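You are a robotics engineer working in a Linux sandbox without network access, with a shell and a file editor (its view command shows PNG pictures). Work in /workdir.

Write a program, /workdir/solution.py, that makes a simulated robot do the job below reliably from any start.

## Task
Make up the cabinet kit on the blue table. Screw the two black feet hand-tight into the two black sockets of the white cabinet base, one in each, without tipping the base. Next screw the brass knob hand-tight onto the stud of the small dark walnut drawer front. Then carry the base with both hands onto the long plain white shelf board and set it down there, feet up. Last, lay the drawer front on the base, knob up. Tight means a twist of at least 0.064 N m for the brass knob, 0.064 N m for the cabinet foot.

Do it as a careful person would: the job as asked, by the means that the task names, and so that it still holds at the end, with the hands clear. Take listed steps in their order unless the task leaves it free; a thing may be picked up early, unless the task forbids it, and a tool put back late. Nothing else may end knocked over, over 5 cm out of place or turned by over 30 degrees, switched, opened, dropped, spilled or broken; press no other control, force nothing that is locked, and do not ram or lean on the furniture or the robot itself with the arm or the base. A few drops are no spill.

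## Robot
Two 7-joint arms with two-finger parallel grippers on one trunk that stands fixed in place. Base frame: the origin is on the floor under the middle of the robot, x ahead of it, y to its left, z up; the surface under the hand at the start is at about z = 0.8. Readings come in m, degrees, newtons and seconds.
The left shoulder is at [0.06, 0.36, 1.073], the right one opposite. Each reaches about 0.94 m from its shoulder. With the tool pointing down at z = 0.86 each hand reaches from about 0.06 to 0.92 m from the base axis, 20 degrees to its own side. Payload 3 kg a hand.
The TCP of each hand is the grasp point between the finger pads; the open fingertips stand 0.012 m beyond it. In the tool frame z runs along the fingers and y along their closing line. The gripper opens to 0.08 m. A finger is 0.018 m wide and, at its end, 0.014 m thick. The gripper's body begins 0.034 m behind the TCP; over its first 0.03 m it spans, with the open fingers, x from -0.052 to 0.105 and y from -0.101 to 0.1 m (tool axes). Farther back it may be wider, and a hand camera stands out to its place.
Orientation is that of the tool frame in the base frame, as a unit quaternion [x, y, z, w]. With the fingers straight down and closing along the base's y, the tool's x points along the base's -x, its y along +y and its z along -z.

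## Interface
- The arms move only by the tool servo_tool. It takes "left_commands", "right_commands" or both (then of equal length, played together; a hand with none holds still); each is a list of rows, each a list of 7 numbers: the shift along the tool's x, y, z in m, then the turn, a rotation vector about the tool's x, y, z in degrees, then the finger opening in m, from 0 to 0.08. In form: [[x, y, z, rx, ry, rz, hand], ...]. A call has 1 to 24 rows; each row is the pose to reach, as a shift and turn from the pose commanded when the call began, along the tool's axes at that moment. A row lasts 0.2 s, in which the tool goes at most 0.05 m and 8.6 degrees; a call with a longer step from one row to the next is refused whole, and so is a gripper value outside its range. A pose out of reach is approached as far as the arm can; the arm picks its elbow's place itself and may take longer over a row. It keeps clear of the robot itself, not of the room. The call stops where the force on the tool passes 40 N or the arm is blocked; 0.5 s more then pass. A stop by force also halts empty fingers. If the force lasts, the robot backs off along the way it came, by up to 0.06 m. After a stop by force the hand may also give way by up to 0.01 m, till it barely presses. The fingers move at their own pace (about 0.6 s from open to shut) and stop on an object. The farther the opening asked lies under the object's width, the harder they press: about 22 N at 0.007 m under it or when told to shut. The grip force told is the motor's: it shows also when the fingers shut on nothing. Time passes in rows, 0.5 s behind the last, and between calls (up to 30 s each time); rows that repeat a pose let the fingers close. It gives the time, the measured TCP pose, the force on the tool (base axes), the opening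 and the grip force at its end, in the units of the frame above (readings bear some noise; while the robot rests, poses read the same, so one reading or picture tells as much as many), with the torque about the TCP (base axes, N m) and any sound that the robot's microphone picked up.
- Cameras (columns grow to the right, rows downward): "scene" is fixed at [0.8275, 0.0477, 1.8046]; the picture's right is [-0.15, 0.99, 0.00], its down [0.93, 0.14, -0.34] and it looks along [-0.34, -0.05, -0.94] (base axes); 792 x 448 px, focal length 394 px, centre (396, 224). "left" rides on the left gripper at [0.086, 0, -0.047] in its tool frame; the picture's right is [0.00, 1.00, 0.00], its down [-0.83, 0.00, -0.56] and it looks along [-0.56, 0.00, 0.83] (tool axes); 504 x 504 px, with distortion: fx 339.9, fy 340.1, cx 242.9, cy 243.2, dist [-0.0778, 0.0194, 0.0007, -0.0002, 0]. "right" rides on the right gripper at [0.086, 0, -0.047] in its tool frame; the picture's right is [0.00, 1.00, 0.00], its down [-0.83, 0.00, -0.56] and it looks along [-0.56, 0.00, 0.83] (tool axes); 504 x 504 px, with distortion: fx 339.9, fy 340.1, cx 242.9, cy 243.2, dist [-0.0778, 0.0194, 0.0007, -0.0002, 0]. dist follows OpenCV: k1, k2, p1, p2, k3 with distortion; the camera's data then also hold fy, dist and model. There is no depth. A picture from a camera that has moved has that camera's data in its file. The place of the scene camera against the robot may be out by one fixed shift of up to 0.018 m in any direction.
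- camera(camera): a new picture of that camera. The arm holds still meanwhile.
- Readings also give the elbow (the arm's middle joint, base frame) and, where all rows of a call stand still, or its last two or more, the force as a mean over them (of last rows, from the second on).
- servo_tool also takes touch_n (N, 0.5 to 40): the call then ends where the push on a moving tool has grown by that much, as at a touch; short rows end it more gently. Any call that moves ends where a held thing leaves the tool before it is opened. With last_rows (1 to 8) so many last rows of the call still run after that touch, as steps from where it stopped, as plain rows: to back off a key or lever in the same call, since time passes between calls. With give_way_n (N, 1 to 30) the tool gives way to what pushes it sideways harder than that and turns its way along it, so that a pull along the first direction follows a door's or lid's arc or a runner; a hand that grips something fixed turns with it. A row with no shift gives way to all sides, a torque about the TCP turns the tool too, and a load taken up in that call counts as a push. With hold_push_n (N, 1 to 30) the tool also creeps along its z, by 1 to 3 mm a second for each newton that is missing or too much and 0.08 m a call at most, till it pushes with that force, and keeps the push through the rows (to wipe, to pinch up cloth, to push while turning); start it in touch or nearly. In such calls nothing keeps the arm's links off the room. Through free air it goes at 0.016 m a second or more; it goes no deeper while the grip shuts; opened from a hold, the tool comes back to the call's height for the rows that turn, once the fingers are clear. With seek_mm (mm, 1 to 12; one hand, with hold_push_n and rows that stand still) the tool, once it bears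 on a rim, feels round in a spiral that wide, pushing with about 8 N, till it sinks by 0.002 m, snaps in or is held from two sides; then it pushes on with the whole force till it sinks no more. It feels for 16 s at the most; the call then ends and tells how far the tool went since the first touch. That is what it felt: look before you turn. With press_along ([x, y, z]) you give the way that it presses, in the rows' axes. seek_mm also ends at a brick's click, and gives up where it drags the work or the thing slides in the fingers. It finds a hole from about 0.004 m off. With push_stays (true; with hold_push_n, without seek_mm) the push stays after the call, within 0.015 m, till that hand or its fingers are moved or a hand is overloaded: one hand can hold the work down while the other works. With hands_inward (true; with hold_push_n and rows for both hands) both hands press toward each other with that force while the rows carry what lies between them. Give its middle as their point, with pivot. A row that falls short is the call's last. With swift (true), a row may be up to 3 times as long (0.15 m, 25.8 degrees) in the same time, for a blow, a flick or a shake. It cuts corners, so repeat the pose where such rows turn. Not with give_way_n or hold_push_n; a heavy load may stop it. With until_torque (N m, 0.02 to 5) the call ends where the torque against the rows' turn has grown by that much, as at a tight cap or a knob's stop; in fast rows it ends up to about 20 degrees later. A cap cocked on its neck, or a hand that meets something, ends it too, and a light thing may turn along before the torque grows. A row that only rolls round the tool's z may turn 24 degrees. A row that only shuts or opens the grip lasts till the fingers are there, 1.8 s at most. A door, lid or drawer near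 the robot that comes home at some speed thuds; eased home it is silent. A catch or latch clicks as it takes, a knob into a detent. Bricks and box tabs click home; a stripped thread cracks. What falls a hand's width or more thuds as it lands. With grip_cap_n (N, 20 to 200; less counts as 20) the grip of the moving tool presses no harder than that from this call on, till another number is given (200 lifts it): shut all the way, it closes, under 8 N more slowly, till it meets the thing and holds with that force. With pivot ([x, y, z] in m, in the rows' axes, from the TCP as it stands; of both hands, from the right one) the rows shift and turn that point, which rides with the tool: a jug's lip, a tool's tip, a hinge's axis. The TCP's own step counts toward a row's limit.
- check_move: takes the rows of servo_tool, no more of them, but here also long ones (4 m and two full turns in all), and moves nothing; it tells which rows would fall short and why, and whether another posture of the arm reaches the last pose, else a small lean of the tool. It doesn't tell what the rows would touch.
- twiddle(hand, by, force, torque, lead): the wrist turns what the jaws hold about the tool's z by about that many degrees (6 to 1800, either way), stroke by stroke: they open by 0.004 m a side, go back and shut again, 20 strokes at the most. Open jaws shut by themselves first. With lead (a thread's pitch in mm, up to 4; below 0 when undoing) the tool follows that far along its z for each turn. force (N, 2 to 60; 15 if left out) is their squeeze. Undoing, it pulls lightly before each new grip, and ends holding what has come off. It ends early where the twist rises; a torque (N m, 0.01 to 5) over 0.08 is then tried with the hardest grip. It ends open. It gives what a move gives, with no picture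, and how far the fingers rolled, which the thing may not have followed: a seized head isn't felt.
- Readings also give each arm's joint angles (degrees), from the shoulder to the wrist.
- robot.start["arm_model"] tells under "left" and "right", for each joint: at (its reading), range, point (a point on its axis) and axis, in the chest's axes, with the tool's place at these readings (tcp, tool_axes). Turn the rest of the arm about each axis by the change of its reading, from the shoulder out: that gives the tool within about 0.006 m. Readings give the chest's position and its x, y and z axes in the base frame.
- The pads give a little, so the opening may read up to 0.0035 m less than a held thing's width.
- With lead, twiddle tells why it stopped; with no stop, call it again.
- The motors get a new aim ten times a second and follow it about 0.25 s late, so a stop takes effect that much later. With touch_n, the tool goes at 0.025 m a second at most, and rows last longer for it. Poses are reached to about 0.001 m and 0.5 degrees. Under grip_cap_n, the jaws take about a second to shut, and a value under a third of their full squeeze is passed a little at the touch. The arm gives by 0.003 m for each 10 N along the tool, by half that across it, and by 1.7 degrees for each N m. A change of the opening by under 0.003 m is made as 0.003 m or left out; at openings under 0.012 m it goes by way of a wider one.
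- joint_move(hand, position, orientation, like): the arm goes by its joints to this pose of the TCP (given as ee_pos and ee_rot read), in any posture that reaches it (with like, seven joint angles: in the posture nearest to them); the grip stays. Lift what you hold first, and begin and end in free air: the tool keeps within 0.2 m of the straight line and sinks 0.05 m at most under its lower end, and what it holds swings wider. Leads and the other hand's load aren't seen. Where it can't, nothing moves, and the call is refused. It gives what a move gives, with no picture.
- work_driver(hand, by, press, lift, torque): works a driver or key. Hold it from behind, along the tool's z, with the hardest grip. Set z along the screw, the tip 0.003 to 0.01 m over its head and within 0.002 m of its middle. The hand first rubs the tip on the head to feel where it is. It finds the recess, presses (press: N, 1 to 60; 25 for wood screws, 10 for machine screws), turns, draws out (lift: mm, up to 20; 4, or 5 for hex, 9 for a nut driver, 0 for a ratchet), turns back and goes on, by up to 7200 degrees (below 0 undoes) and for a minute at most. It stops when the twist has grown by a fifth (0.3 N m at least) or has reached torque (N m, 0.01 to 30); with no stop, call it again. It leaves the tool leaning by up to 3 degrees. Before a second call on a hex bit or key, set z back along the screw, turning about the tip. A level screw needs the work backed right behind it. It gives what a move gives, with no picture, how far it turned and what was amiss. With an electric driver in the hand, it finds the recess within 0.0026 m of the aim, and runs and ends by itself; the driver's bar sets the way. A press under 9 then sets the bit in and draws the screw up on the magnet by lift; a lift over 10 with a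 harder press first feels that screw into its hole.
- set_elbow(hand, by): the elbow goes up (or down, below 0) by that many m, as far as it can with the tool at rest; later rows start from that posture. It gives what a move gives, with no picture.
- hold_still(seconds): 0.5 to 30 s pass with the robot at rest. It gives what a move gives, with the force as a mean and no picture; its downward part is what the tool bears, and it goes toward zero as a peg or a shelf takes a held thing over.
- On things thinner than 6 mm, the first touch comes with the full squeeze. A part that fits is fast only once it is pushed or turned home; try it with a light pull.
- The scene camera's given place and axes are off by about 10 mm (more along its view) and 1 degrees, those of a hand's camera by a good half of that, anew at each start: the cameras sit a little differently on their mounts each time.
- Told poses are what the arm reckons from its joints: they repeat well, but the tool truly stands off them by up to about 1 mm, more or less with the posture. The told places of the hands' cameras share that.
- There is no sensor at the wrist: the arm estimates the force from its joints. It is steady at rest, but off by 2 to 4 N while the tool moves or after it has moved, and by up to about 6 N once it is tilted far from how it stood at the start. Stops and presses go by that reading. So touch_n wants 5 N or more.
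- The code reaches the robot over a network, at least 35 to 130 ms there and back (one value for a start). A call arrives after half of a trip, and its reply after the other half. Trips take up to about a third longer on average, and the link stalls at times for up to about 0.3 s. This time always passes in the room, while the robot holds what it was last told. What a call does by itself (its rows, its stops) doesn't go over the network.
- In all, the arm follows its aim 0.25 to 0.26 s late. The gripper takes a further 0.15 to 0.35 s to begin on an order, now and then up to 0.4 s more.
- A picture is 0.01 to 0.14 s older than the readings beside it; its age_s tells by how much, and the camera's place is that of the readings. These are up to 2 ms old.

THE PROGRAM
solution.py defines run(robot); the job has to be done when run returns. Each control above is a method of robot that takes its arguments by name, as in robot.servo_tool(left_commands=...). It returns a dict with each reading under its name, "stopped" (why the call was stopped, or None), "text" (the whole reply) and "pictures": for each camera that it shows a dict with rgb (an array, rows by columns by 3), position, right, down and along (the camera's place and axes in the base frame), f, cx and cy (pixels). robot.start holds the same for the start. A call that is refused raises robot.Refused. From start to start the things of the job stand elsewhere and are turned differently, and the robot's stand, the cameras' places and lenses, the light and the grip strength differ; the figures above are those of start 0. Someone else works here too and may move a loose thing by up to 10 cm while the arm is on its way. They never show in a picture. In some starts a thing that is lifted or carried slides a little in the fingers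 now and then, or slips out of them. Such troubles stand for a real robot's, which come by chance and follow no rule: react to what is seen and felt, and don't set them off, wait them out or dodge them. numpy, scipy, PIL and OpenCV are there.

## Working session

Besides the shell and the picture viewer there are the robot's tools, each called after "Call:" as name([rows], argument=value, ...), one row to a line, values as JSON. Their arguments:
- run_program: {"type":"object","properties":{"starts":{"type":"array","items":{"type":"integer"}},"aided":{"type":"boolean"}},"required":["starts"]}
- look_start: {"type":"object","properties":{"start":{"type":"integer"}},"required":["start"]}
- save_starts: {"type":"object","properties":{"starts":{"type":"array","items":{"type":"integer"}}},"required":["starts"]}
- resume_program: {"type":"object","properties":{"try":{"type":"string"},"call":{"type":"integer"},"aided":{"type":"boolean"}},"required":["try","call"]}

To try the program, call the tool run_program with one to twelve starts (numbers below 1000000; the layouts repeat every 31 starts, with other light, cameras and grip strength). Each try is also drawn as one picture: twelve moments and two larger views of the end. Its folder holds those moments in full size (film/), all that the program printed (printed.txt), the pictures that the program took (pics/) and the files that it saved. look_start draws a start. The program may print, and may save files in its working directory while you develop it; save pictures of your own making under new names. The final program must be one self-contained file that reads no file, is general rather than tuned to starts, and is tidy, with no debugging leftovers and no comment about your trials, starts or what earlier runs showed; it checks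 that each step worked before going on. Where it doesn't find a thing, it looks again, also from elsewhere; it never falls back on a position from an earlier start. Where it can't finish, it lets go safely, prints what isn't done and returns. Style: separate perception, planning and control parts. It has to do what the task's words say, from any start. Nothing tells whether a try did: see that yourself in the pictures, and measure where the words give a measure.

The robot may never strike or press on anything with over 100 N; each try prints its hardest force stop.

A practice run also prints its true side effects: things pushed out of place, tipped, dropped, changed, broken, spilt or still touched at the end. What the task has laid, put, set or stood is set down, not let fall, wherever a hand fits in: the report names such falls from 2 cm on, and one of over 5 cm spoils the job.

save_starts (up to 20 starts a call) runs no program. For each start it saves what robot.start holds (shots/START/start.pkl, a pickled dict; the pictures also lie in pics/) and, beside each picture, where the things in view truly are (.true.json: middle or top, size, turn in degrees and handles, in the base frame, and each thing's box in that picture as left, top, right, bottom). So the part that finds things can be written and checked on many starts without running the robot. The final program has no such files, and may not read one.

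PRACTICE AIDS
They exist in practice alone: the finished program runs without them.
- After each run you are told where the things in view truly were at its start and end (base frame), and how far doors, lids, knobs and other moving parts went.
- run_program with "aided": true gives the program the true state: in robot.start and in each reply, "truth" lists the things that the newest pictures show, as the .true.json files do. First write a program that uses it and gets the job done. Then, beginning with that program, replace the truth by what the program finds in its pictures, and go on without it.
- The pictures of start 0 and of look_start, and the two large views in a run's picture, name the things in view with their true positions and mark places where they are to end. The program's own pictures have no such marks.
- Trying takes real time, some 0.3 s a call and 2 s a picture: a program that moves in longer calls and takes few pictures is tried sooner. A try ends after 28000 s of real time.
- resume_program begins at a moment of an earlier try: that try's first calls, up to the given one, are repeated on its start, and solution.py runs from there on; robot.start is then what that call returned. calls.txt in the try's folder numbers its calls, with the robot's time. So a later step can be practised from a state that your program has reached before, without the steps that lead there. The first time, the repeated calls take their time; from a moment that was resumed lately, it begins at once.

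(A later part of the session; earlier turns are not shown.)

Call:
run_program(starts=[31002,31035,31068,31101,31135,31169,31202,31236,31270,31304,31337,31371])

```text
start 31002: the program ran to its end; ended at 479 s after 266 calls; force stops 0; side effects: none; picture: runs/054_start31002/film.png
truly, at the start (base frame, m): upturned cabinet base middle [0.741, 0.007, 0.815], turned -3.0 degrees; walnut drawer front middle [0.858, 0.284, 0.809], turned 29.0 degrees; white cabinet shelf middle [0.379, -0.123, 0.808], turned 81.0 degrees; cabinet foot middle [0.68, -0.2, 0.839], turned 90.0 degrees; brass knob middle [0.7, 0.2, 0.814], turned 90.0 degrees; nail batten middle [0.39, 0.42, 0.819], turned 92.0 degrees; meter power button middle [0.67, 0.415, 0.836], slid to -0.0 (shut 0.0, open 0.003); moisture meter middle [0.641, 0.415, 0.814], turned 90.0 degrees; cabinet foot middle [0.83, -0.2, 0.839], turned 90.0 degrees; driver direction slider middle [0.561, 0.566, 0.853], slid to 0.01 (shut 0.0, open 0.02); rubber mallet middle [0.305, 0.61, 0.829], turned -90.0 degrees; cordless driver middle [0.58, 0.587, 0.83], turned 90.0 degrees
truly, at the end (base frame, m): upturned cabinet base middle [0.379, -0.123, 0.831], turned -98.0 degrees; walnut drawer front middle [0.379, -0.124, 0.843], turned -8.0 degrees; white cabinet shelf middle [0.379, -0.123, 0.808], turned 81.0 degrees; first nail middle [0.392, 0.36, 0.854], slid to 0.0 (shut 0.0, open 0.02); nail batten middle [0.39, 0.42, 0.819], turned 92.0 degrees; meter power button middle [0.67, 0.415, 0.836], slid to -0.0 (shut 0.0, open 0.003); moisture meter middle [0.641, 0.415, 0.814], turned 90.0 degrees; cordless driver middle [0.58, 0.587, 0.83], turned 90.0 degrees; cabinet foot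 middle [0.366, -0.212, 0.885], turned -85.0 degrees; rubber mallet middle [0.305, 0.61, 0.829], turned -90.0 degrees; cordless driver battery middle [0.688, 0.57, 0.83], turned 90.0 degrees; fence lock lever middle [0.563, -0.715, 0.852], turned to -0.0 degrees (shut 0.0, open 70.0); table fence middle [0.585, -0.711, 0.82], slid to 0.0 (shut 0.0, open 0.42); brass knob middle [0.379, -0.124, 0.866], turned -90.0 degrees
truly, parts that move: meter power button slides from 0 (shut) to 3 (open) mm: -0 at the start, -0 to -0 on the way, -0 at the end; driver direction slider slides from 0 (shut) to 20 (open) mm: 10 at the start, 10 to 10 on the way, 10 at the end; first nail slides from 0 (shut) to 20 (open) mm: 0 at the start, 0 to 0 on the way, 0 at the end; driver trigger slides from 0 (shut) to 8 (open) mm: -0 at the start, -0 to -0 on the way, -0 at the end; driver chuck turns from 0 (shut) to 360 (open) degrees: -0 at the start, -0 to -0 on the way, -0 at the end; third castor fork turns from 0 (shut) to 360 (open) degrees: 0 at the start, 0 to 0 on the way, 0 at the end; third castor wheel turns from 0 (shut) to 360 (open) degrees: -0 at the start, -0 to -0 on the way, -0 at the end; fence lock lever turns from 0 (shut) to 70 (open) degrees: -0 at the start, -0 to -0 on the way, -0 at the end
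Next: screw in a foot of the base.
The foot is tight: the arm feels 0.6 N m.
Next: screw in a foot of the base.
The foot is tight: the base turns along.
Next: screw in a foot of the base.
The foot is tight: the arm feels 0.6 N m.
Next: screw in a knob of the drawer front.
Next: screw in a knob of the drawer front.
The knob is tight: the drawer front turns along.
Next: carry the base onto the shelf.
Next: lay the drawer front on the base.
Setback: stopped in row 4 (left hand): the held thing left the tool; the commanded pose is now the measured one
Next: lay the drawer front on the base.
The job is done.

start 31035: the program ran to its end; ended at 452 s after 257 calls; force stops 1, the hardest at 40 N; side effects: none; picture: runs/054_start31035/film.png
truly, at the start (base frame, m): upturned cabinet base middle [0.719, -0.054, 0.815], turned 160.0 degrees; walnut drawer front middle [0.814, 0.229, 0.809], turned 65.0 degrees; white cabinet shelf middle [0.35, -0.05, 0.808], turned 90.0 degrees; cabinet foot middle [0.63, -0.25, 0.839], turned 90.0 degrees; brass knob middle [0.65, 0.15, 0.814], turned 90.0 degrees; meter power button middle [0.62, 0.365, 0.836], slid to -0.0 (shut 0.0, open 0.003); moisture meter middle [0.591, 0.365, 0.814], turned 90.0 degrees; cabinet foot middle [0.78, -0.25, 0.839], turned 90.0 degrees; nail batten middle [0.34, 0.37, 0.819], turned 92.0 degrees; cordless driver middle [0.53, 0.537, 0.83], turned 90.0 degrees; cordless driver battery middle [0.638, 0.52, 0.83], turned 90.0 degrees; rubber mallet middle [0.255, 0.56, 0.829], turned -90.0 degrees
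truly, at the end (base frame, m): upturned cabinet base middle [0.351, -0.061, 0.831], turned 90.0 degrees; walnut drawer front middle [0.351, -0.062, 0.843], turned 0.0 degrees; white cabinet shelf middle [0.35, -0.05, 0.808], turned 90.0 degrees; meter power button middle [0.62, 0.365, 0.836], slid to -0.0 (shut 0.0, open 0.003); cordless driver middle [0.53, 0.537, 0.83], turned 90.0 degrees; moisture meter middle [0.591, 0.365, 0.814], turned 90.0 degrees; nail batten middle [0.34, 0.37, 0.819], turned 92.0 degrees; cordless driver battery middle [0.638, 0.52, 0.83], turned 90.0 degrees; rubber mallet middle [0.255, 0.56, 0.829], turned -90.0 degrees; cabinet foot middle [0.351, -0.151, 0.885], turned -77.0 degrees; table fence middle [0.535, -0.761, 0.82], slid to 0.0 (shut 0.0, open 0.42); cabinet foot middle [0.35, 0.029, 0.885], turned -140.0 degrees
truly, parts that move: meter power button slides from 0 (shut) to 3 (open) mm: -0 at the start, -0 to -0 on the way, -0 at the end; first nail slides from 0 (shut) to 20 (open) mm: 0 at the start, 0 to 0 on the way, 0 at the end; third castor fork turns from 0 (shut) to 360 (open) degrees: 0 at the start, 0 to 0 on the way, 0 at the end; third castor wheel turns from 0 (shut) to 360 (open) degrees: -0 at the start, -0 to -0 on the way, -0 at the end; second castor fork turns from 0 (shut) to 360 (open) degrees: 0 at the start, 0 to 0 on the way, 0 at the end; second castor wheel turns from 0 (shut) to 360 (open) degrees: -0 at the start, -0 to -0 on the way, -0 at the end; table fence slides from 0 (shut) to 420 (open) mm: 0 at the start, 0 to 0 on the way, 0 at the end
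Next: screw in a foot of the base.
The foot is tight: the base turns along.
Next: screw in a foot of the base.
The foot is tight: the base turns along.
Next: screw in a foot of the base.
The foot is tight: the base turns along.
Next: screw in a knob of the drawer front.
Setback: stopped in row 1 (left hand): the held thing left the tool; the commanded pose is now the measured one
Next: screw in a knob of the drawer front.
The knob is tight: the drawer front turns along.
Next: carry the base onto the shelf.
Setback: stopped in row 4 (left hand): the force on the tool passed its limit at 40 N (the readings are from after the stop); the commanded pose is now the measured one
Next: lay the drawer front on the base.
The job is done.

start 31068: the program ran to its end; ended at 442 s after 250 calls; force stops 0; side effects: none; picture: runs/054_start31068/film.png
truly, at the start (base frame, m): upturned cabinet base middle [0.744, -0.122, 0.815], turned 10.0 degrees; walnut drawer front middle [0.853, 0.175, 0.809], turned 53.0 degrees; white cabinet shelf middle [0.4, -0.1, 0.808], turned 90.0 degrees; brass knob middle [0.7, 0.1, 0.814], turned 90.0 degrees; meter power button middle [0.67, 0.315, 0.836], slid to -0.0 (shut 0.0, open 0.003); moisture meter middle [0.641, 0.315, 0.814], turned 90.0 degrees; cabinet foot middle [0.68, -0.3, 0.839], turned 90.0 degrees; nail batten middle [0.39, 0.32, 0.819], turned 92.0 degrees; driver direction slider middle [0.561, 0.466, 0.853], slid to 0.01 (shut 0.0, open 0.02); cordless driver middle [0.58, 0.487, 0.83], turned 90.0 degrees; cordless driver battery middle [0.688, 0.47, 0.83], turned 90.0 degrees; cabinet foot middle [0.83, -0.3, 0.839], turned 90.0 degrees; driver trigger middle [0.57, 0.505, 0.83], slid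 to -0.0 (shut 0.0, open 0.008); rubber mallet middle [0.305, 0.51, 0.829], turned -90.0 degrees
truly, at the end (base frame, m): upturned cabinet base middle [0.401, -0.099, 0.831], turned -89.0 degrees; walnut drawer front middle [0.403, -0.099, 0.843], turned 0.0 degrees; white cabinet shelf middle [0.4, -0.1, 0.808], turned 90.0 degrees; driver direction slider middle [0.561, 0.466, 0.853], slid to 0.01 (shut 0.0, open 0.02); cordless driver middle [0.58, 0.487, 0.83], turned 90.0 degrees; driver trigger middle [0.57, 0.505, 0.83], slid to -0.0 (shut 0.0, open 0.008); first nail middle [0.392, 0.26, 0.854], slid to 0.0 (shut 0.0, open 0.02); nail batten middle [0.39, 0.32, 0.819], turned 92.0 degrees; driver chuck middle [0.525, 0.578, 0.83], turned to -0.0 degrees (shut 0.0, open 360.0); meter power button middle [0.67, 0.315, 0.836], slid to -0.0 (shut 0.0, open 0.003); moisture meter middle [0.641, 0.315, 0.814], turned 90.0 degrees; rubber mallet middle [0.305, 0.51, 0.829], turned -90.0 degrees; cordless driver battery middle [0.688, 0.47, 0.83], turned 90.0 degrees; cabinet foot middle [0.402, -0.189, 0.885], turned -79.0 degrees; brass knob middle [0.403, -0.099, 0.866], turned -123.0 degrees; tape cover middle [0.595, 0.74, 0.857], turned to -0.0 degrees (shut 0.0, open 100.0)
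truly, parts that move: meter power button slides from 0 (shut) to 3 (open) mm: -0 at the start, -0 to -0 on the way, -0 at the end; driver direction slider slides from 0 (shut) to 20 (open) mm: 10 at the start, 10 to 10 on the way, 10 at the end; driver trigger slides from 0 (shut) to 8 (open) mm: -0 at the start, -0 to -0 on the way, -0 at the end; first nail slides from 0 (shut) to 20 (open) mm: 0 at the start, 0 to 0 on the way, 0 at the end; second nail slides from 0 (shut) to 20 (open) mm: 0 at the start, 0 to 0 on the way, 0 at the end; driver chuck turns from 0 (shut) to 360 (open) degrees: -0 at the start, -0 to -0 on the way, -0 at the end; tape cover turns from 0 (shut) to 100 (open) degrees: -0 at the start, -0 to -0 on the way, -0 at the end; printer power button slides from 0 (shut) to 3 (open) mm: -0 at the start, -0 to -0 on the way, -0 at the end
Next: screw in a foot of the base.
The foot is tight: the base turns along.
Next: screw in a foot of the base.
The foot is tight: the base turns along.
Next: screw in a foot of the base.
The foot is tight: the base turns along.
Next: screw in a knob of the drawer front.
Next: screw in a knob of the drawer front.
The knob is tight: the drawer front turns along.
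Next: carry the base onto the shelf.
Next: lay the drawer front on the base.
The job is done.

start 31101: the program ran to its end; ended at 1185 s after 574 calls; force stops 0; side effects: cabinet foot tipped; picture: runs/054_start31101/film.png
truly, at the start (base frame, m): upturned cabinet base middle [0.7, -0.1, 0.815], turned 180.0 degrees; walnut drawer front middle [0.772, 0.14, 0.809], turned -173.0 degrees; white cabinet shelf middle [0.35, -0.1, 0.808], turned 90.0 degrees; cabinet foot middle [0.63, -0.3, 0.839], turned 90.0 degrees; cabinet foot middle [0.78, -0.3, 0.839], turned 90.0 degrees; brass knob middle [0.65, 0.1, 0.814], turned 90.0 degrees; meter power button middle [0.62, 0.315, 0.836], slid to -0.0 (shut 0.0, open 0.003); moisture meter middle [0.591, 0.315, 0.814], turned 90.0 degrees; nail batten middle [0.34, 0.32, 0.819], turned 92.0 degrees; cordless driver middle [0.53, 0.487, 0.83], turned 90.0 degrees; cordless driver battery middle [0.638, 0.47, 0.83], turned 90.0 degrees
truly, at the end (base frame, m): upturned cabinet base middle [0.65, -0.113, 0.815], turned 89.0 degrees; walnut drawer front middle [0.772, 0.14, 0.809], turned -173.0 degrees; white cabinet shelf middle [0.35, -0.1, 0.808], turned 90.0 degrees; second nail middle [0.338, 0.38, 0.854], slid to 0.0 (shut 0.0, open 0.02); meter power button middle [0.62, 0.315, 0.836], slid to -0.0 (shut 0.0, open 0.003); moisture meter middle [0.591, 0.315, 0.814], turned 90.0 degrees; cabinet foot middle [0.527, -0.267, 0.847], turned 81.0 degrees; first nail middle [0.342, 0.26, 0.854], slid to 0.0 (shut 0.0, open 0.02); nail batten middle [0.34, 0.32, 0.819], turned 92.0 degrees; rubber mallet middle [0.255, 0.51, 0.829], turned -90.0 degrees; brass knob middle [0.65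, 0.1, 0.814], turned 90.0 degrees
truly, parts that move: meter power button slides from 0 (shut) to 3 (open) mm: -0 at the start, -0 to -0 on the way, -0 at the end; first nail slides from 0 (shut) to 20 (open) mm: 0 at the start, 0 to 0 on the way, 0 at the end; second nail slides from 0 (shut) to 20 (open) mm: 0 at the start, 0 to 0 on the way, 0 at the end; driver direction slider slides from 0 (shut) to 20 (open) mm: 10 at the start, 10 to 10 on the way, 10 at the end; driver trigger slides from 0 (shut) to 8 (open) mm: -0 at the start, -0 to -0 on the way, -0 at the end; third castor fork turns from 0 (shut) to 360 (open) degrees: 0 at the start, 0 to 0 on the way, 0 at the end; third castor wheel turns from 0 (shut) to 360 (open) degrees: -0 at the start, -0 to -0 on the way, -0 at the end; second castor fork turns from 0 (shut) to 360 (open) degrees: 0 at the start, 0 to 0 on the way, 0 at the end
Next: screw in a foot of the base.
The foot is tight: the arm feels 0.6 N m.
Next: screw in a foot of the base.
The foot is tight: the base turns along.
Next: screw in a foot of the base.
Setback: stopped in row 1 (right hand): the held thing left the tool; the commanded pose is now the measured one
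Next: screw in a foot of the base.
Setback: the foot is not where it was
Setback: not found: foot
Setback: not found: foot
Setback: not found: foot
Setback: not found: foot
Setback: not found: foot
Next: screw in a foot of the base.
Setback: the foot is not where it was
Setback: not found: foot
Setback: not found: foot
Setback: not found: foot
Setback: not found: foot
Setback: not found: foot
Setback: not found: foot
Setback: not found: foot
Setback: not found: foot
Setback: not found: foot
Setback: not found: foot
Setback: not found: foot
Setback: not found: foot
Setback: not found: foot
Setback: not found: foot
Setback: not found: foot
Setback: not found: foot
Setback: not found: foot
Setback: not found: foot
Setback: not found: foot
Setback: not found: foot
Not done: screw in a foot of the base; screw in a knob of the drawer front; carry the base onto the shelf; lay the drawer front on the base.

start 31135: the program ran to its end; ended at 449 s after 254 calls; force stops 0; side effects: none; picture: runs/054_start31135/film.png
truly, at the start (base frame, m): upturned cabinet base middle [0.75, -0.05, 0.815], turned 180.0 degrees; walnut drawer front middle [0.836, 0.238, 0.809], turned -136.0 degrees; white cabinet shelf middle [0.384, -0.156, 0.808], turned 87.0 degrees; brass knob middle [0.7, 0.15, 0.814], turned 90.0 degrees; meter power button middle [0.67, 0.365, 0.836], slid to -0.0 (shut 0.0, open 0.003); moisture meter middle [0.641, 0.365, 0.814], turned 90.0 degrees; nail batten middle [0.39, 0.37, 0.819], turned 92.0 degrees; cabinet foot middle [0.68, -0.25, 0.839], turned 90.0 degrees; driver direction slider middle [0.561, 0.516, 0.853], slid to 0.01 (shut 0.0, open 0.02); cordless driver middle [0.58, 0.537, 0.83], turned 90.0 degrees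; cordless driver battery middle [0.688, 0.52, 0.83], turned 90.0 degrees; driver trigger middle [0.57, 0.555, 0.83], slid to -0.0 (shut 0.0, open 0.008); rubber mallet middle [0.305, 0.56, 0.829], turned -90.0 degrees; cabinet foot middle [0.83, -0.25, 0.839], turned 90.0 degrees
truly, at the end (base frame, m): upturned cabinet base middle [0.383, -0.156, 0.831], turned 87.0 degrees; walnut drawer front middle [0.382, -0.157, 0.843], turned 178.0 degrees; white cabinet shelf middle [0.384, -0.156, 0.808], turned 87.0 degrees; driver direction slider middle [0.561, 0.516, 0.853], slid to 0.01 (shut 0.0, open 0.02); first nail middle [0.392, 0.31, 0.854], slid to 0.0 (shut 0.0, open 0.02); nail batten middle [0.39, 0.37, 0.819], turned 92.0 degrees; cordless driver middle [0.58, 0.537, 0.83], turned 90.0 degrees; cabinet foot middle [0.379, -0.246, 0.885], turned -90.0 degrees; meter power button middle [0.67, 0.365, 0.836], slid to -0.0 (shut 0.0, open 0.003); driver trigger middle [0.57, 0.555, 0.83], slid to -0.0 (shut 0.0, open 0.008); moisture meter middle [0.641, 0.365, 0.814], turned 90.0 degrees; rubber mallet middle [0.305, 0.56, 0.829], turned -90.0 degrees; cordless driver battery middle [0.688, 0.52, 0.83], turned 90.0 degrees; driver chuck middle [0.525, 0.628, 0.83], turned to -0.0 degrees (shut 0.0, open 360.0); brass knob middle [0.382, -0.157, 0.866], turned -105.0 degrees; fence lock lever middle [0.562, -0.765, 0.852], turned to -0.0 degrees (shut 0.0, open 70.0)
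truly, parts that move: meter power button slides from 0 (shut) to 3 (open) mm: -0 at the start, -0 to -0 on the way, -0 at the end; driver direction slider slides from 0 (shut) to 20 (open) mm: 10 at the start, 10 to 10 on the way, 10 at the end; driver trigger slides from 0 (shut) to 8 (open) mm: -0 at the start, -0 to -0 on the way, -0 at the end; first nail slides from 0 (shut) to 20 (open) mm: 0 at the start, 0 to 0 on the way, 0 at the end; second nail slides from 0 (shut) to 20 (open) mm: 0 at the start, 0 to 0 on the way, 0 at the end; driver chuck turns from 0 (shut) to 360 (open) degrees: -0 at the start, -0 to -0 on the way, -0 at the end; third castor fork turns from 0 (shut) to 360 (open) degrees: 0 at the start, 0 to 0 on the way, 0 at the end; third castor wheel turns from 0 (shut) to 360 (open) degrees: -0 at the start, -0 to -0 on the way, -0 at the end
Next: screw in a foot of the base.
The foot is tight: the base turns along.
Next: screw in a foot of the base.
The foot is tight: the base turns along.
Next: screw in a foot of the base.
The foot is tight: the base turns along.
Next: screw in a knob of the drawer front.
Next: screw in a knob of the drawer front.
The knob is tight: the drawer front turns along.
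Next: carry the base onto the shelf.
Next: lay the drawer front on the base.
The job is done.

start 31169: the program ran to its end; ended at 508 s after 346 calls; force stops 0; side effects: none; picture: runs/054_start31169/film.png
truly, at the start (base frame, m): upturned cabinet base middle [0.75, 0.0, 0.815], turned -180.0 degrees; walnut drawer front middle [0.792, 0.281, 0.809], turned -175.0 degrees; white cabinet shelf middle [0.4, 0.0, 0.808], turned 90.0 degrees; cabinet foot middle [0.68, -0.2, 0.839], turned 90.0 degrees; brass knob middle [0.7, 0.2, 0.814], turned 90.0 degrees; meter power button middle [0.67, 0.415, 0.836], slid to -0.0 (shut 0.0, open 0.003); moisture meter middle [0.641, 0.415, 0.814], turned 90.0 degrees; cabinet foot middle [0.83, -0.2, 0.839], turned 90.0 degrees; nail batten middle [0.39, 0.42, 0.819], turned 92.0 degrees; cordless driver middle [0.58, 0.587, 0.83], turned 90.0 degrees; cordless driver battery middle [0.688, 0.57, 0.83], turned 90.0 degrees
truly, at the end (base frame, m): upturned cabinet base middle [0.399, -0.02, 0.831], turned 90.0 degrees; walnut drawer front middle [0.398, -0.021, 0.843], turned -179.0 degrees; white cabinet shelf middle [0.4, 0.0, 0.808], turned 90.0 degrees; first nail middle [0.392, 0.36, 0.854], slid to 0.0 (shut 0.0, open 0.02); nail batten middle [0.39, 0.42, 0.819], turned 92.0 degrees; driver direction slider middle [0.561, 0.566, 0.853], slid to 0.01 (shut 0.0, open 0.02); meter power button middle [0.67, 0.415, 0.836], slid to -0.0 (shut 0.0, open 0.003); moisture meter middle [0.641, 0.415, 0.814], turned 90.0 degrees; cordless driver middle [0.58, 0.587, 0.83], turned 90.0 degrees; driver trigger middle [0.57, 0.605, 0.83], slid to -0.0 (shut 0.0, open 0.008); rubber mallet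 middle [0.305, 0.61, 0.829], turned -90.0 degrees; cordless driver battery middle [0.688, 0.57, 0.83], turned 90.0 degrees; fence lock lever middle [0.563, -0.715, 0.852], turned to -0.0 degrees (shut 0.0, open 70.0); table fence middle [0.585, -0.711, 0.82], slid to 0.0 (shut 0.0, open 0.42); cabinet foot middle [0.398, 0.07, 0.885], turned -164.0 degrees; cabinet foot middle [0.399, -0.11, 0.885], turned -80.0 degrees
truly, parts that move: meter power button slides from 0 (shut) to 3 (open) mm: -0 at the start, -0 to -0 on the way, -0 at the end; first nail slides from 0 (shut) to 20 (open) mm: 0 at the start, 0 to 0 on the way, 0 at the end; third castor fork turns from 0 (shut) to 360 (open) degrees: 0 at the start, 0 to 0 on the way, 0 at the end; third castor wheel turns from 0 (shut) to 360 (open) degrees: -0 at the start, -0 to -0 on the way, -0 at the end; second castor fork turns from 0 (shut) to 360 (open) degrees: 0 at the start, 0 to 0 on the way, 0 at the end; second castor wheel turns from 0 (shut) to 360 (open) degrees: -0 at the start, -0 to -0 on the way, -0 at the end; driver direction slider slides from 0 (shut) to 20 (open) mm: 10 at the start, 10 to 10 on the way, 10 at the end; driver trigger slides from 0 (shut) to 8 (open) mm: -0 at the start, -0 to -0 on the way, -0 at the end
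Next: screw in a foot of the base.
The foot is tight: the base turns along.
Next: screw in a foot of the base.
The foot is tight: the base turns along.
Next: screw in a foot of the base.
The foot is tight: the base turns along.
Next: screw in a knob of the drawer front.
Next: screw in a knob of the drawer front.
Setback: stopped in row 4 (left hand): the held thing left the tool; the commanded pose is now the measured one
Next: screw in a knob of the drawer front.
The knob is tight: the drawer front turns along.
Next: carry the base onto the shelf.
Next: lay the drawer front on the base.
The job is done.

start 31202: the program ran to its end; ended at 448 s after 252 calls; force stops 0; side effects: none; picture: runs/054_start31202/film.png
truly, at the start (base frame, m): upturned cabinet base middle [0.75, -0.1, 0.815], turned -180.0 degrees; walnut drawer front middle [0.807, 0.181, 0.809], turned -98.0 degrees; white cabinet shelf middle [0.386, -0.138, 0.808], turned 79.0 degrees; cabinet foot middle [0.68, -0.3, 0.839], turned 90.0 degrees; brass knob middle [0.7, 0.1, 0.814], turned 90.0 degrees; meter power button middle [0.67, 0.315, 0.836], slid to -0.0 (shut 0.0, open 0.003); moisture meter middle [0.641, 0.315, 0.814], turned 90.0 degrees; nail batten middle [0.39, 0.32, 0.819], turned 92.0 degrees; cabinet foot middle [0.83, -0.3, 0.839], turned 90.0 degrees; cordless driver middle [0.58, 0.487, 0.83], turned 90.0 degrees; cordless driver battery middle [0.688, 0.47, 0.83], turned 90.0 degrees
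truly, at the end (base frame, m): upturned cabinet base middle [0.387, -0.139, 0.831], turned 80.0 degrees; walnut drawer front middle [0.388, -0.142, 0.843], turned 170.0 degrees; white cabinet shelf middle [0.386, -0.138, 0.808], turned 79.0 degrees; driver direction slider middle [0.561, 0.466, 0.853], slid to 0.01 (shut 0.0, open 0.02); second nail middle [0.388, 0.38, 0.854], slid to 0.0 (shut 0.0, open 0.02); cordless driver middle [0.58, 0.487, 0.83], turned 90.0 degrees; driver trigger middle [0.57, 0.505, 0.83], slid to -0.0 (shut 0.0, open 0.008); first nail middle [0.392, 0.26, 0.854], slid to 0.0 (shut 0.0, open 0.02); nail batten middle [0.39, 0.32, 0.819], turned 92.0 degrees; cabinet foot middle [0.372, -0.228, 0.885], turned -85.0 degrees; meter power button middle [0.67, 0.315, 0.836], slid to -0.0 (shut 0.0, open 0.003); moisture meter middle [0.641, 0.315, 0.814], turned 90.0 degrees; rubber mallet middle [0.305, 0.51, 0.829], turned -90.0 degrees; cordless driver battery middle [0.688, 0.47, 0.83], turned 90.0 degrees; brass knob middle [0.388, -0.142, 0.866], turned -153.0 degrees; hammer middle [0.43, 0.62, 0.816], turned 90.0 degrees
truly, parts that move: meter power button slides from 0 (shut) to 3 (open) mm: -0 at the start, -0 to -0 on the way, -0 at the end; first nail slides from 0 (shut) to 20 (open) mm: 0 at the start, 0 to 0 on the way, 0 at the end; second nail slides from 0 (shut) to 20 (open) mm: 0 at the start, 0 to 0 on the way, 0 at the end; driver direction slider slides from 0 (shut) to 20 (open) mm: 10 at the start, 10 to 10 on the way, 10 at the end; driver trigger slides from 0 (shut) to 8 (open) mm: -0 at the start, -0 to -0 on the way, -0 at the end; third castor fork turns from 0 (shut) to 360 (open) degrees: 0 at the start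, 0 to 0 on the way, 0 at the end; third castor wheel turns from 0 (shut) to 360 (open) degrees: -0 at the start, -0 to -0 on the way, -0 at the end
Next: screw in a foot of the base.
Setback: stopped in row 4 (right hand): the held thing left the tool; the commanded pose is now the measured one
Next: screw in a foot of the base.
The foot is tight: the arm feels 0.6 N m.
Next: screw in a foot of the base.
The foot is tight: the base turns along.
Next: screw in a foot of the base.
The foot is tight: the base turns along.
Next: screw in a knob of the drawer front.
The knob is tight: the drawer front turns along.
Next: carry the base onto the shelf.
Next: lay the drawer front on the base.
The job is done.

start 31236: the program ran to its end; ended at 410 s after 239 calls; force stops 0; side effects: none; picture: runs/054_start31236/film.png
truly, at the start (base frame, m): upturned cabinet base middle [0.7, 0.0, 0.815], turned -180.0 degrees; walnut drawer front middle [0.789, 0.306, 0.809], turned -101.0 degrees; white cabinet shelf middle [0.35, 0.0, 0.808], turned 90.0 degrees; cabinet foot middle [0.63, -0.2, 0.839], turned 90.0 degrees; cabinet foot middle [0.78, -0.2, 0.839], turned 90.0 degrees; brass knob middle [0.65, 0.2, 0.814], turned 90.0 degrees; meter power button middle [0.62, 0.415, 0.836], slid to -0.0 (shut 0.0, open 0.003); moisture meter middle [0.591, 0.415, 0.814], turned 90.0 degrees; nail batten middle [0.34, 0.42, 0.819], turned 92.0 degrees; driver direction slider middle [0.511, 0.566, 0.853], slid to 0.01 (shut 0.0, open 0.02); cordless driver middle [0.53, 0.587, 0.83], turned 90.0 degrees; cordless driver battery middle [0.638, 0.57, 0.83], turned 90.0 degrees; driver trigger middle [0.52, 0.605, 0.83], slid to -0.0 (shut 0.0, open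 0.008)
truly, at the end (base frame, m): upturned cabinet base middle [0.351, -0.06, 0.831], turned 91.0 degrees; walnut drawer front middle [0.352, -0.06, 0.843], turned -179.0 degrees; white cabinet shelf middle [0.35, 0.0, 0.808], turned 90.0 degrees; meter power button middle [0.62, 0.415, 0.836], slid to -0.0 (shut 0.0, open 0.003); driver direction slider middle [0.511, 0.566, 0.853], slid to 0.01 (shut 0.0, open 0.02); moisture meter middle [0.591, 0.415, 0.814], turned 90.0 degrees; nail batten middle [0.34, 0.42, 0.819], turned 92.0 degrees; cordless driver middle [0.53, 0.587, 0.83], turned 90.0 degrees; driver trigger middle [0.52, 0.605, 0.83], slid to -0.0 (shut 0.0, open 0.008); cordless driver battery middle [0.638, 0.57, 0.83], turned 90.0 degrees; fence lock lever middle [0.513, -0.715, 0.852], turned to -0.0 degrees (shut 0.0, open 70.0); rubber mallet middle [0.255, 0.61, 0.829], turned -90.0 degrees; cabinet foot middle [0.353, -0.15, 0.885], turned -77.0 degrees; driver chuck middle [0.475, 0.678, 0.83], turned to -0.0 degrees (shut 0.0, open 360.0); table fence middle [0.535, -0.711, 0.82], slid to 0.0 (shut 0.0, open 0.42); cabinet foot middle [0.349, 0.03, 0.885], turned -162.0 degrees
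truly, parts that move: meter power button slides from 0 (shut) to 3 (open) mm: -0 at the start, -0 to -0 on the way, -0 at the end; driver direction slider slides from 0 (shut) to 20 (open) mm: 10 at the start, 10 to 10 on the way, 10 at the end; driver trigger slides from 0 (shut) to 8 (open) mm: -0 at the start, -0 to -0 on the way, -0 at the end; first nail slides from 0 (shut) to 20 (open) mm: 0 at the start, 0 to 0 on the way, 0 at the end; driver chuck turns from 0 (shut) to 360 (open) degrees: -0 at the start, -0 to -0 on the way, -0 at the end; third castor fork turns from 0 (shut) to 360 (open) degrees: 0 at the start, 0 to 0 on the way, 0 at the end; third castor wheel turns from 0 (shut) to 360 (open) degrees: -0 at the start, -0 to -0 on the way, -0 at the end; fence lock lever turns from 0 (shut) to 70 (open) degrees: -0 at the start, -0 to -0 on the way, -0 at the end
Next: screw in a foot of the base.
The foot is tight: the base turns along.
Next: screw in a foot of the base.
The foot is tight: the base turns along.
Next: screw in a foot of the base.
The foot is tight: the base turns along.
Next: screw in a knob of the drawer front.
The knob is tight: the drawer front turns along.
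Next: carry the base onto the shelf.
Next: lay the drawer front on the base.
The job is done.

start 31270: the program ran to its end; ended at 412 s after 234 calls; force stops 0; side effects: none; picture: runs/054_start31270/film.png
truly, at the start (base frame, m): upturned cabinet base middle [0.743, -0.044, 0.815], turned -6.0 degrees; walnut drawer front middle [0.802, 0.227, 0.809], turned 69.0 degrees; white cabinet shelf middle [0.4, -0.05, 0.808], turned 90.0 degrees; cabinet foot middle [0.68, -0.25, 0.839], turned 90.0 degrees; brass knob middle [0.7, 0.15, 0.814], turned 90.0 degrees; meter power button middle [0.67, 0.365, 0.836], slid to -0.0 (shut 0.0, open 0.003); moisture meter middle [0.641, 0.365, 0.814], turned 90.0 degrees; cabinet foot middle [0.83, -0.25, 0.839], turned 90.0 degrees; nail batten middle [0.39, 0.37, 0.819], turned 92.0 degrees; driver direction slider middle [0.561, 0.516, 0.853], slid to 0.01 (shut 0.0, open 0.02); cordless driver middle [0.58, 0.537, 0.83], turned 90.0 degrees; cordless driver battery middle [0.688, 0.52, 0.83], turned 90.0 degrees
truly, at the end (base frame, m): upturned cabinet base middle [0.401, -0.051, 0.831], turned -89.0 degrees; walnut drawer front middle [0.4, -0.051, 0.843], turned 1.0 degrees; white cabinet shelf middle [0.4, -0.05, 0.808], turned 90.0 degrees; driver direction slider middle [0.561, 0.516, 0.853], slid to 0.01 (shut 0.0, open 0.02); first nail middle [0.392, 0.31, 0.854], slid to 0.0 (shut 0.0, open 0.02); nail batten middle [0.39, 0.37, 0.819], turned 92.0 degrees; cordless driver middle [0.58, 0.537, 0.83], turned 90.0 degrees; meter power button middle [0.67, 0.365, 0.836], slid to -0.0 (shut 0.0, open 0.003); driver trigger middle [0.57, 0.555, 0.83], slid to -0.0 (shut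 0.0, open 0.008); moisture meter middle [0.641, 0.365, 0.814], turned 90.0 degrees; rubber mallet middle [0.305, 0.56, 0.829], turned -90.0 degrees; cordless driver battery middle [0.688, 0.52, 0.83], turned 90.0 degrees; driver chuck middle [0.525, 0.628, 0.83], turned to -0.0 degrees (shut 0.0, open 360.0); cabinet foot middle [0.402, -0.141, 0.885], turned -86.0 degrees; fence lock lever middle [0.563, -0.765, 0.852], turned to -0.0 degrees (shut 0.0, open 70.0); cabinet foot middle [0.399, 0.039, 0.885], turned -155.0 degrees
truly, parts that move: meter power button slides from 0 (shut) to 3 (open) mm: -0 at the start, -0 to -0 on the way, -0 at the end; driver direction slider slides from 0 (shut) to 20 (open) mm: 10 at the start, 10 to 10 on the way, 10 at the end; first nail slides from 0 (shut) to 20 (open) mm: 0 at the start, 0 to 0 on the way, 0 at the end; second nail slides from 0 (shut) to 20 (open) mm: 0 at the start, 0 to 0 on the way, 0 at the end; driver trigger slides from 0 (shut) to 8 (open) mm: -0 at the start, -0 to -0 on the way, -0 at the end; driver chuck turns from 0 (shut) to 360 (open) degrees: -0 at the start, -0 to -0 on the way, -0 at the end; third castor fork turns from 0 (shut) to 360 (open) degrees: 0 at the start, 0 to 0 on the way, 0 at the end; third castor wheel turns from 0 (shut) to 360 (open) degrees: -0 at the start, -0 to -0 on the way, -0 at the end
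Next: screw in a foot of the base.
The foot is tight: the base turns along.
Next: screw in a foot of the base.
The foot is tight: the base turns along.
Next: screw in a foot of the base.
The foot is tight: the base turns along.
Next: screw in a knob of the drawer front.
The knob is tight: the drawer front turns along.
Next: carry the base onto the shelf.
Next: lay the drawer front on the base.
The job is done.

start 31304: the program ran to its end; ended at 1433 s after 690 calls; force stops 0; side effects: cabinet foot tipped; picture: runs/054_start31304/film.png
truly, at the start (base frame, m): upturned cabinet base middle [0.75, -0.05, 0.815], turned 180.0 degrees; walnut drawer front middle [0.789, 0.259, 0.809], turned 101.0 degrees; white cabinet shelf middle [0.387, -0.068, 0.808], turned 98.0 degrees; cabinet foot middle [0.68, -0.25, 0.839], turned 90.0 degrees; brass knob middle [0.7, 0.15, 0.814], turned 90.0 degrees; meter power button middle [0.67, 0.365, 0.836], slid to -0.0 (shut 0.0, open 0.003); moisture meter middle [0.641, 0.365, 0.814], turned 90.0 degrees; cabinet foot middle [0.83, -0.25, 0.839], turned 90.0 degrees; driver direction slider middle [0.561, 0.516, 0.853], slid to 0.01 (shut 0.0, open 0.02); cordless driver battery middle [0.688, 0.52, 0.83], turned 90.0 degrees; cordless driver middle [0.58, 0.537, 0.83], turned 90.0 degrees; driver trigger middle [0.57, 0.555, 0.83], slid to -0.0 (shut 0.0, open 0.008)
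truly, at the end (base frame, m): upturned cabinet base middle [0.75, -0.05, 0.815], turned 180.0 degrees; walnut drawer front middle [0.789, 0.259, 0.809], turned 101.0 degrees; white cabinet shelf middle [0.387, -0.068, 0.808], turned 98.0 degrees; driver direction slider middle [0.561, 0.516, 0.853], slid to 0.01 (shut 0.0, open 0.02); nail batten middle [0.39, 0.37, 0.819], turned 92.0 degrees; cordless driver middle [0.58, 0.537, 0.83], turned 90.0 degrees; meter power button middle [0.67, 0.365, 0.836], slid to -0.0 (shut 0.0, open 0.003); driver trigger middle [0.57, 0.555, 0.83], slid to -0.0 (shut 0.0, open 0.008); moisture meter middle [0.641, 0.365, 0.814], turned 90.0 degrees; rubber mallet middle [0.305, 0.56, 0.829], turned -90.0 degrees; cordless driver battery middle [0.688, 0.52, 0.83], turned 90.0 degrees; driver chuck middle [0.525, 0.628, 0.83], turned to -0.0 degrees (shut 0.0, open 360.0); fence lock lever middle [0.562, -0.765, 0.852], turned to -0.0 degrees (shut 0.0, open 70.0); brass knob middle [0.7, 0.15, 0.814], turned 90.0 degrees; table fence middle [0.585, -0.761, 0.82], slid to 0.0 (shut 0.0, open 0.42); cabinet foot middle [0.83, -0.25, 0.839], turned 90.0 degrees
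truly, parts that move: meter power button slides from 0 (shut) to 3 (open) mm: -0 at the start, -0 to -0 on the way, -0 at the end; driver direction slider slides from 0 (shut) to 20 (open) mm: 10 at the start, 10 to 10 on the way, 10 at the end; driver trigger slides from 0 (shut) to 8 (open) mm: -0 at the start, -0 to -0 on the way, -0 at the end; first nail slides from 0 (shut) to 20 (open) mm: 0 at the start, 0 to 0 on the way, 0 at the end; second nail slides from 0 (shut) to 20 (open) mm: 0 at the start, 0 to 0 on the way, 0 at the end; driver chuck turns from 0 (shut) to 360 (open) degrees: -0 at the start, -0 to -0 on the way, -0 at the end; third castor fork turns from 0 (shut) to 360 (open) degrees: 0 at the start, 0 to 0 on the way, 0 at the end; fence lock lever turns from 0 (shut) to 70 (open) degrees: -0 at the start, -0 to -0 on the way, -0 at the end
Next: screw in a foot of the base.
Setback: stopped in row 4 (right hand): the held thing left the tool; the commanded pose is now the measured one
Next: screw in a foot of the base.
Setback: the foot is not where it was
Next: screw in a foot of the base.
Setback: the foot is not where it was
Next: screw in a foot of the base.
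Setback: the foot is not where it was
Next: screw in a foot of the base.
Setback: the foot is not where it was
Next: screw in a foot of the base.
Setback: the foot is not where it was
Next: screw in a foot of the base.
Setback: the foot is not where it was
Next: screw in a foot of the base.
Setback: the foot is not where it was
Next: screw in a foot of the base.
Setback: the foot is not where it was
Next: screw in a foot of the base.
Setback: the foot is not where it was
Next: screw in a foot of the base.
Setback: the foot is not where it was
Next: screw in a foot of the base.
Setback: the foot is not where it was
Next: screw in a foot of the base.
Setback: the foot is not where it was
Next: screw in a foot of the base.
Setback: the foot is not where it was
Next: screw in a foot of the base.
Setback: the foot is not where it was
Next: screw in a foot of the base.
Setback: the foot is not where it was
Next: screw in a foot of the base.
Setback: the foot is not where it was
Next: screw in a foot of the base.
Setback: the foot is not where it was
Next: screw in a foot of the base.
Setback: the foot is not where it was
Next: screw in a foot of the base.
Setback: the foot is not where it was
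Next: screw in a foot of the base.
Setback: the foot is not where it was
Next: screw in a foot of the base.
Setback: the foot is not where it was
Next: screw in a foot of the base.
Setback: the foot is not where it was
Next: screw in a foot of the base.
Setback: the foot is not where it was
Next: screw in a foot of the base.
Setback: the foot is not where it was
Next: screw in a foot of the base.
Setback: the foot is not where it was
Next: screw in a foot of the base.
Setback: the foot is not where it was
Next: screw in a foot of the base.
Setback: the foot is not where it was
Next: screw in a foot of the base.
Setback: the foot is not where it was
Next: screw in a foot of the base.
Setback: the foot is not where it was
Not done: screw in a foot of the base; screw in a foot of the base; screw in a knob of the drawer front; carry the base onto the shelf; lay the drawer front on the base.

start 31337: the program ran to its end; ended at 404 s after 238 calls; force stops 0; side effects: none; picture: runs/054_start31337/film.png
truly, at the start (base frame, m): upturned cabinet base middle [0.75, 0.0, 0.815], turned 180.0 degrees; walnut drawer front middle [0.831, 0.284, 0.809], turned 11.0 degrees; white cabinet shelf middle [0.4, 0.0, 0.808], turned 90.0 degrees; meter power button middle [0.67, 0.415, 0.836], slid to -0.0 (shut 0.0, open 0.003); moisture meter middle [0.641, 0.415, 0.814], turned 90.0 degrees; brass knob middle [0.7, 0.2, 0.814], turned 90.0 degrees; cabinet foot middle [0.68, -0.2, 0.839], turned 90.0 degrees; nail batten middle [0.39, 0.42, 0.819], turned 92.0 degrees; driver direction slider middle [0.561, 0.566, 0.853], slid to 0.01 (shut 0.0, open 0.02); cordless driver middle [0.58, 0.587, 0.83], turned 90.0 degrees; cordless driver battery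 middle [0.688, 0.57, 0.83], turned 90.0 degrees; driver trigger middle [0.57, 0.605, 0.83], slid to -0.0 (shut 0.0, open 0.008); rubber mallet middle [0.305, 0.61, 0.829], turned -90.0 degrees; cabinet foot middle [0.83, -0.2, 0.839], turned 90.0 degrees; driver chuck middle [0.525, 0.678, 0.83], turned to -0.0 degrees (shut 0.0, open 360.0)
truly, at the end (base frame, m): upturned cabinet base middle [0.401, -0.02, 0.831], turned 90.0 degrees; walnut drawer front middle [0.4, -0.02, 0.843], turned 0.0 degrees; white cabinet shelf middle [0.4, 0.0, 0.808], turned 90.0 degrees; first nail middle [0.392, 0.36, 0.854], slid to 0.0 (shut 0.0, open 0.02); nail batten middle [0.39, 0.42, 0.819], turned 92.0 degrees; driver direction slider middle [0.561, 0.566, 0.853], slid to 0.01 (shut 0.0, open 0.02); meter power button middle [0.67, 0.415, 0.836], slid to -0.0 (shut 0.0, open 0.003); moisture meter middle [0.641, 0.415, 0.814], turned 90.0 degrees; cordless driver middle [0.58, 0.587, 0.83], turned 90.0 degrees; driver trigger middle [0.57, 0.605, 0.83], slid to -0.0 (shut 0.0, open 0.008); rubber mallet middle [0.305, 0.61, 0.829], turned -90.0 degrees; cordless driver battery middle [0.688, 0.57, 0.83], turned 90.0 degrees; fence lock lever middle [0.562, -0.715, 0.852], turned to -0.0 degrees (shut 0.0, open 70.0); driver chuck middle [0.525, 0.678, 0.83], turned to -0.0 degrees (shut 0.0, open 360.0); table fence middle [0.585, -0.711, 0.82], slid to 0.0 (shut 0.0, open 0.42); cabinet foot middle [0.4, 0.07, 0.885], turned -163.0 degrees
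truly, parts that move: meter power button slides from 0 (shut) to 3 (open) mm: -0 at the start, -0 to -0 on the way, -0 at the end; driver direction slider slides from 0 (shut) to 20 (open) mm: 10 at the start, 10 to 10 on the way, 10 at the end; driver trigger slides from 0 (shut) to 8 (open) mm: -0 at the start, -0 to -0 on the way, -0 at the end; driver chuck turns from 0 (shut) to 360 (open) degrees: -0 at the start, -0 to -0 on the way, -0 at the end; first nail slides from 0 (shut) to 20 (open) mm: 0 at the start, 0 to 0 on the way, 0 at the end; third castor fork turns from 0 (shut) to 360 (open) degrees: 0 at the start, 0 to 0 on the way, 0 at the end; third castor wheel turns from 0 (shut) to 360 (open) degrees: -0 at the start, -0 to -0 on the way, -0 at the end; fence lock lever turns from 0 (shut) to 70 (open) degrees: -0 at the start, -0 to -0 on the way, -0 at the end
Next: screw in a foot of the base.
The foot is tight: the base turns along.
Next: screw in a foot of the base.
The foot is tight: the base turns along.
Next: screw in a foot of the base.
The foot is tight: the base turns along.
Next: screw in a knob of the drawer front.
The knob is tight: the drawer front turns along.
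Next: carry the base onto the shelf.
Next: lay the drawer front on the base.
The job is done.

start 31371: the program ran to its end; ended at 459 s after 264 calls; force stops 0; side effects: none; picture: runs/054_start31371/film.png
truly, at the start (base frame, m): upturned cabinet base middle [0.75, 0.0, 0.815], turned -180.0 degrees; walnut drawer front middle [0.802, 0.317, 0.809], turned 111.0 degrees; white cabinet shelf middle [0.372, -0.127, 0.808], turned -83.0 degrees; first nail middle [0.392, 0.36, 0.854], slid to 0.0 (shut 0.0, open 0.02); cabinet foot middle [0.68, -0.2, 0.839], turned 90.0 degrees; nail batten middle [0.39, 0.42, 0.819], turned 92.0 degrees; brass knob middle [0.7, 0.2, 0.814], turned 90.0 degrees; meter power button middle [0.67, 0.415, 0.836], slid to -0.0 (shut 0.0, open 0.003); moisture meter middle [0.641, 0.415, 0.814], turned 90.0 degrees; cabinet foot middle [0.83, -0.2, 0.839], turned 90.0 degrees; driver direction slider middle [0.561, 0.566, 0.853], slid to 0.01 (shut 0.0, open 0.02); cordless driver middle [0.58, 0.587, 0.83], turned 90.0 degrees; driver trigger middle [0.57, 0.605, 0.83], slid to -0.0 (shut 0.0, open 0.008); cordless driver battery middle [0.688, 0.57, 0.83], turned 90.0 degrees
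truly, at the end (base frame, m): upturned cabinet base middle [0.373, -0.126, 0.831], turned 97.0 degrees; walnut drawer front middle [0.374, -0.126, 0.843], turned 7.0 degrees; white cabinet shelf middle [0.372, -0.127, 0.808], turned -83.0 degrees; first nail middle [0.392, 0.36, 0.854], slid to 0.0 (shut 0.0, open 0.02); nail batten middle [0.39, 0.42, 0.819], turned 92.0 degrees; driver direction slider middle [0.561, 0.566, 0.853], slid to 0.01 (shut 0.0, open 0.02); meter power button middle [0.67, 0.415, 0.836], slid to -0.0 (shut 0.0, open 0.003); moisture meter middle [0.641, 0.415, 0.814], turned 90.0 degrees; cordless driver middle [0.58, 0.587, 0.83], turned 90.0 degrees; cabinet foot middle [0.384, -0.216, 0.885], turned -76.0 degrees; driver trigger middle [0.57, 0.605, 0.83], slid to -0.0 (shut 0.0, open 0.008); rubber mallet middle [0.305, 0.61, 0.829], turned -90.0 degrees; cordless driver battery middle [0.688, 0.57, 0.83], turned 90.0 degrees; fence lock lever middle [0.563, -0.715, 0.852], turned to -0.0 degrees (shut 0.0, open 70.0); table fence middle [0.585, -0.711, 0.82], slid to 0.0 (shut 0.0, open 0.42); brass knob middle [0.374, -0.126, 0.866], turned -144.0 degrees
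truly, parts that move: first nail slides from 0 (shut) to 20 (open) mm: 0 at the start, 0 to 0 on the way, 0 at the end; meter power button slides from 0 (shut) to 3 (open) mm: -0 at the start, -0 to -0 on the way, -0 at the end; driver direction slider slides from 0 (shut) to 20 (open) mm: 10 at the start, 10 to 10 on the way, 10 at the end; driver trigger slides from 0 (shut) to 8 (open) mm: -0 at the start, -0 to -0 on the way, -0 at the end; third castor fork turns from 0 (shut) to 360 (open) degrees: 0 at the start, 0 to 0 on the way, 0 at the end; third castor wheel turns from 0 (shut) to 360 (open) degrees: -0 at the start, -0 to -0 on the way, -0 at the end; second castor fork turns from 0 (shut) to 360 (open) degrees: 0 at the start, 0 to 0 on the way, 0 at the end; second castor wheel turns from 0 (shut) to 360 (open) degrees: -0 at the start, -0 to -0 on the way, -0 at the end
Next: screw in a foot of the base.
The foot is tight: the arm feels 0.6 N m.
Next: screw in a foot of the base.
The foot is tight: the base turns along.
Next: screw in a foot of the base.
The foot is tight: the base turns along.
Next: screw in a foot of the base.
The foot is tight: the arm feels 0.7 N m.
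Next: screw in a knob of the drawer front.
The knob is tight: the drawer front turns along.
Next: carry the base onto the shelf.
Next: lay the drawer front on the base.
The job is done.
```

```bash
cd /workdir && md5sum solution.py && ls && ls dev src runs | head -150 && wc -l src/*
```

```text
710d0005e05ed474ef73ed0ac2e48e92  solution.py
dev
pics
runs
shots
solution.py
src
start0
dev:
basedrop.py
build.sh
camlib.py
colors.py
dr.py
ed.py
exp1.py
exp2.py
exp3.py
exp4.py
exp5.py
good_021.py
kn.sh
knobdrop.py
late.py
lay.py
lg.py
lib0.py
log.py
m.png
m2.png
mont.py
names.py
off.py
p1.py
p10.py
p11.py
p2.py
p3.py
p4.py
p5.py
p6.py
p7.py
p8.py
p9.py
rec.py
short.py
slide.py
st.py
summ.py
t1.py
t10.py
t11.py
t12.py
t13.py
t14.py
t15.py
t16.py
t17.py
t18.py
t19.py
t2.py
t20.py
t20b.py
t21.py
t22.py
t23.py
t24.py
t25.py
t26.py
t27.py
t28.py
t29.py
t3.py
t30.py
t31.py
t32.py
t33.py
t34.py
t35.py
t36.py
t37.py
t4.py
t5.py
t6.py
t7.py
t8.py
t9.py
topple.py
tz.py
x1.py
x2.py
x3.py
x4.py
x5.py
x6.py

runs:
003_start0
004_start0
005_start0
006_start0
007_start0
008_start0
009_start1
010_start1
011_start1
012_start0
013_start1
014_start1
015_start1
016_start1
017_start12
017_start2
017_start3
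017_start7
018_start12
018_start2
018_start3
019_start0
019_start2
020_start0
020_start2
021_start0
021_start2
021_start30
021_start5
022_start32
022_start34
022_start35
022_start37
022_start38
022_start39
022_start40
022_start41
023_start42
023_start43
023_start44
023_start45
023_start46
023_start47
023_start48
023_start49
023_start50
023_start51
024_start49
025_start49
026_start49
027_start49
028_start52
028_start53
028_start54
028_start55
029_start83
029_start84
029_start85
029_start87
029_start88
029_start89
  255 src/a_head.py
  595 src/b_perception.py
  500 src/c_planning.py
  165 src/d_control.py
  370 src/e_job.py
 1885 total
```

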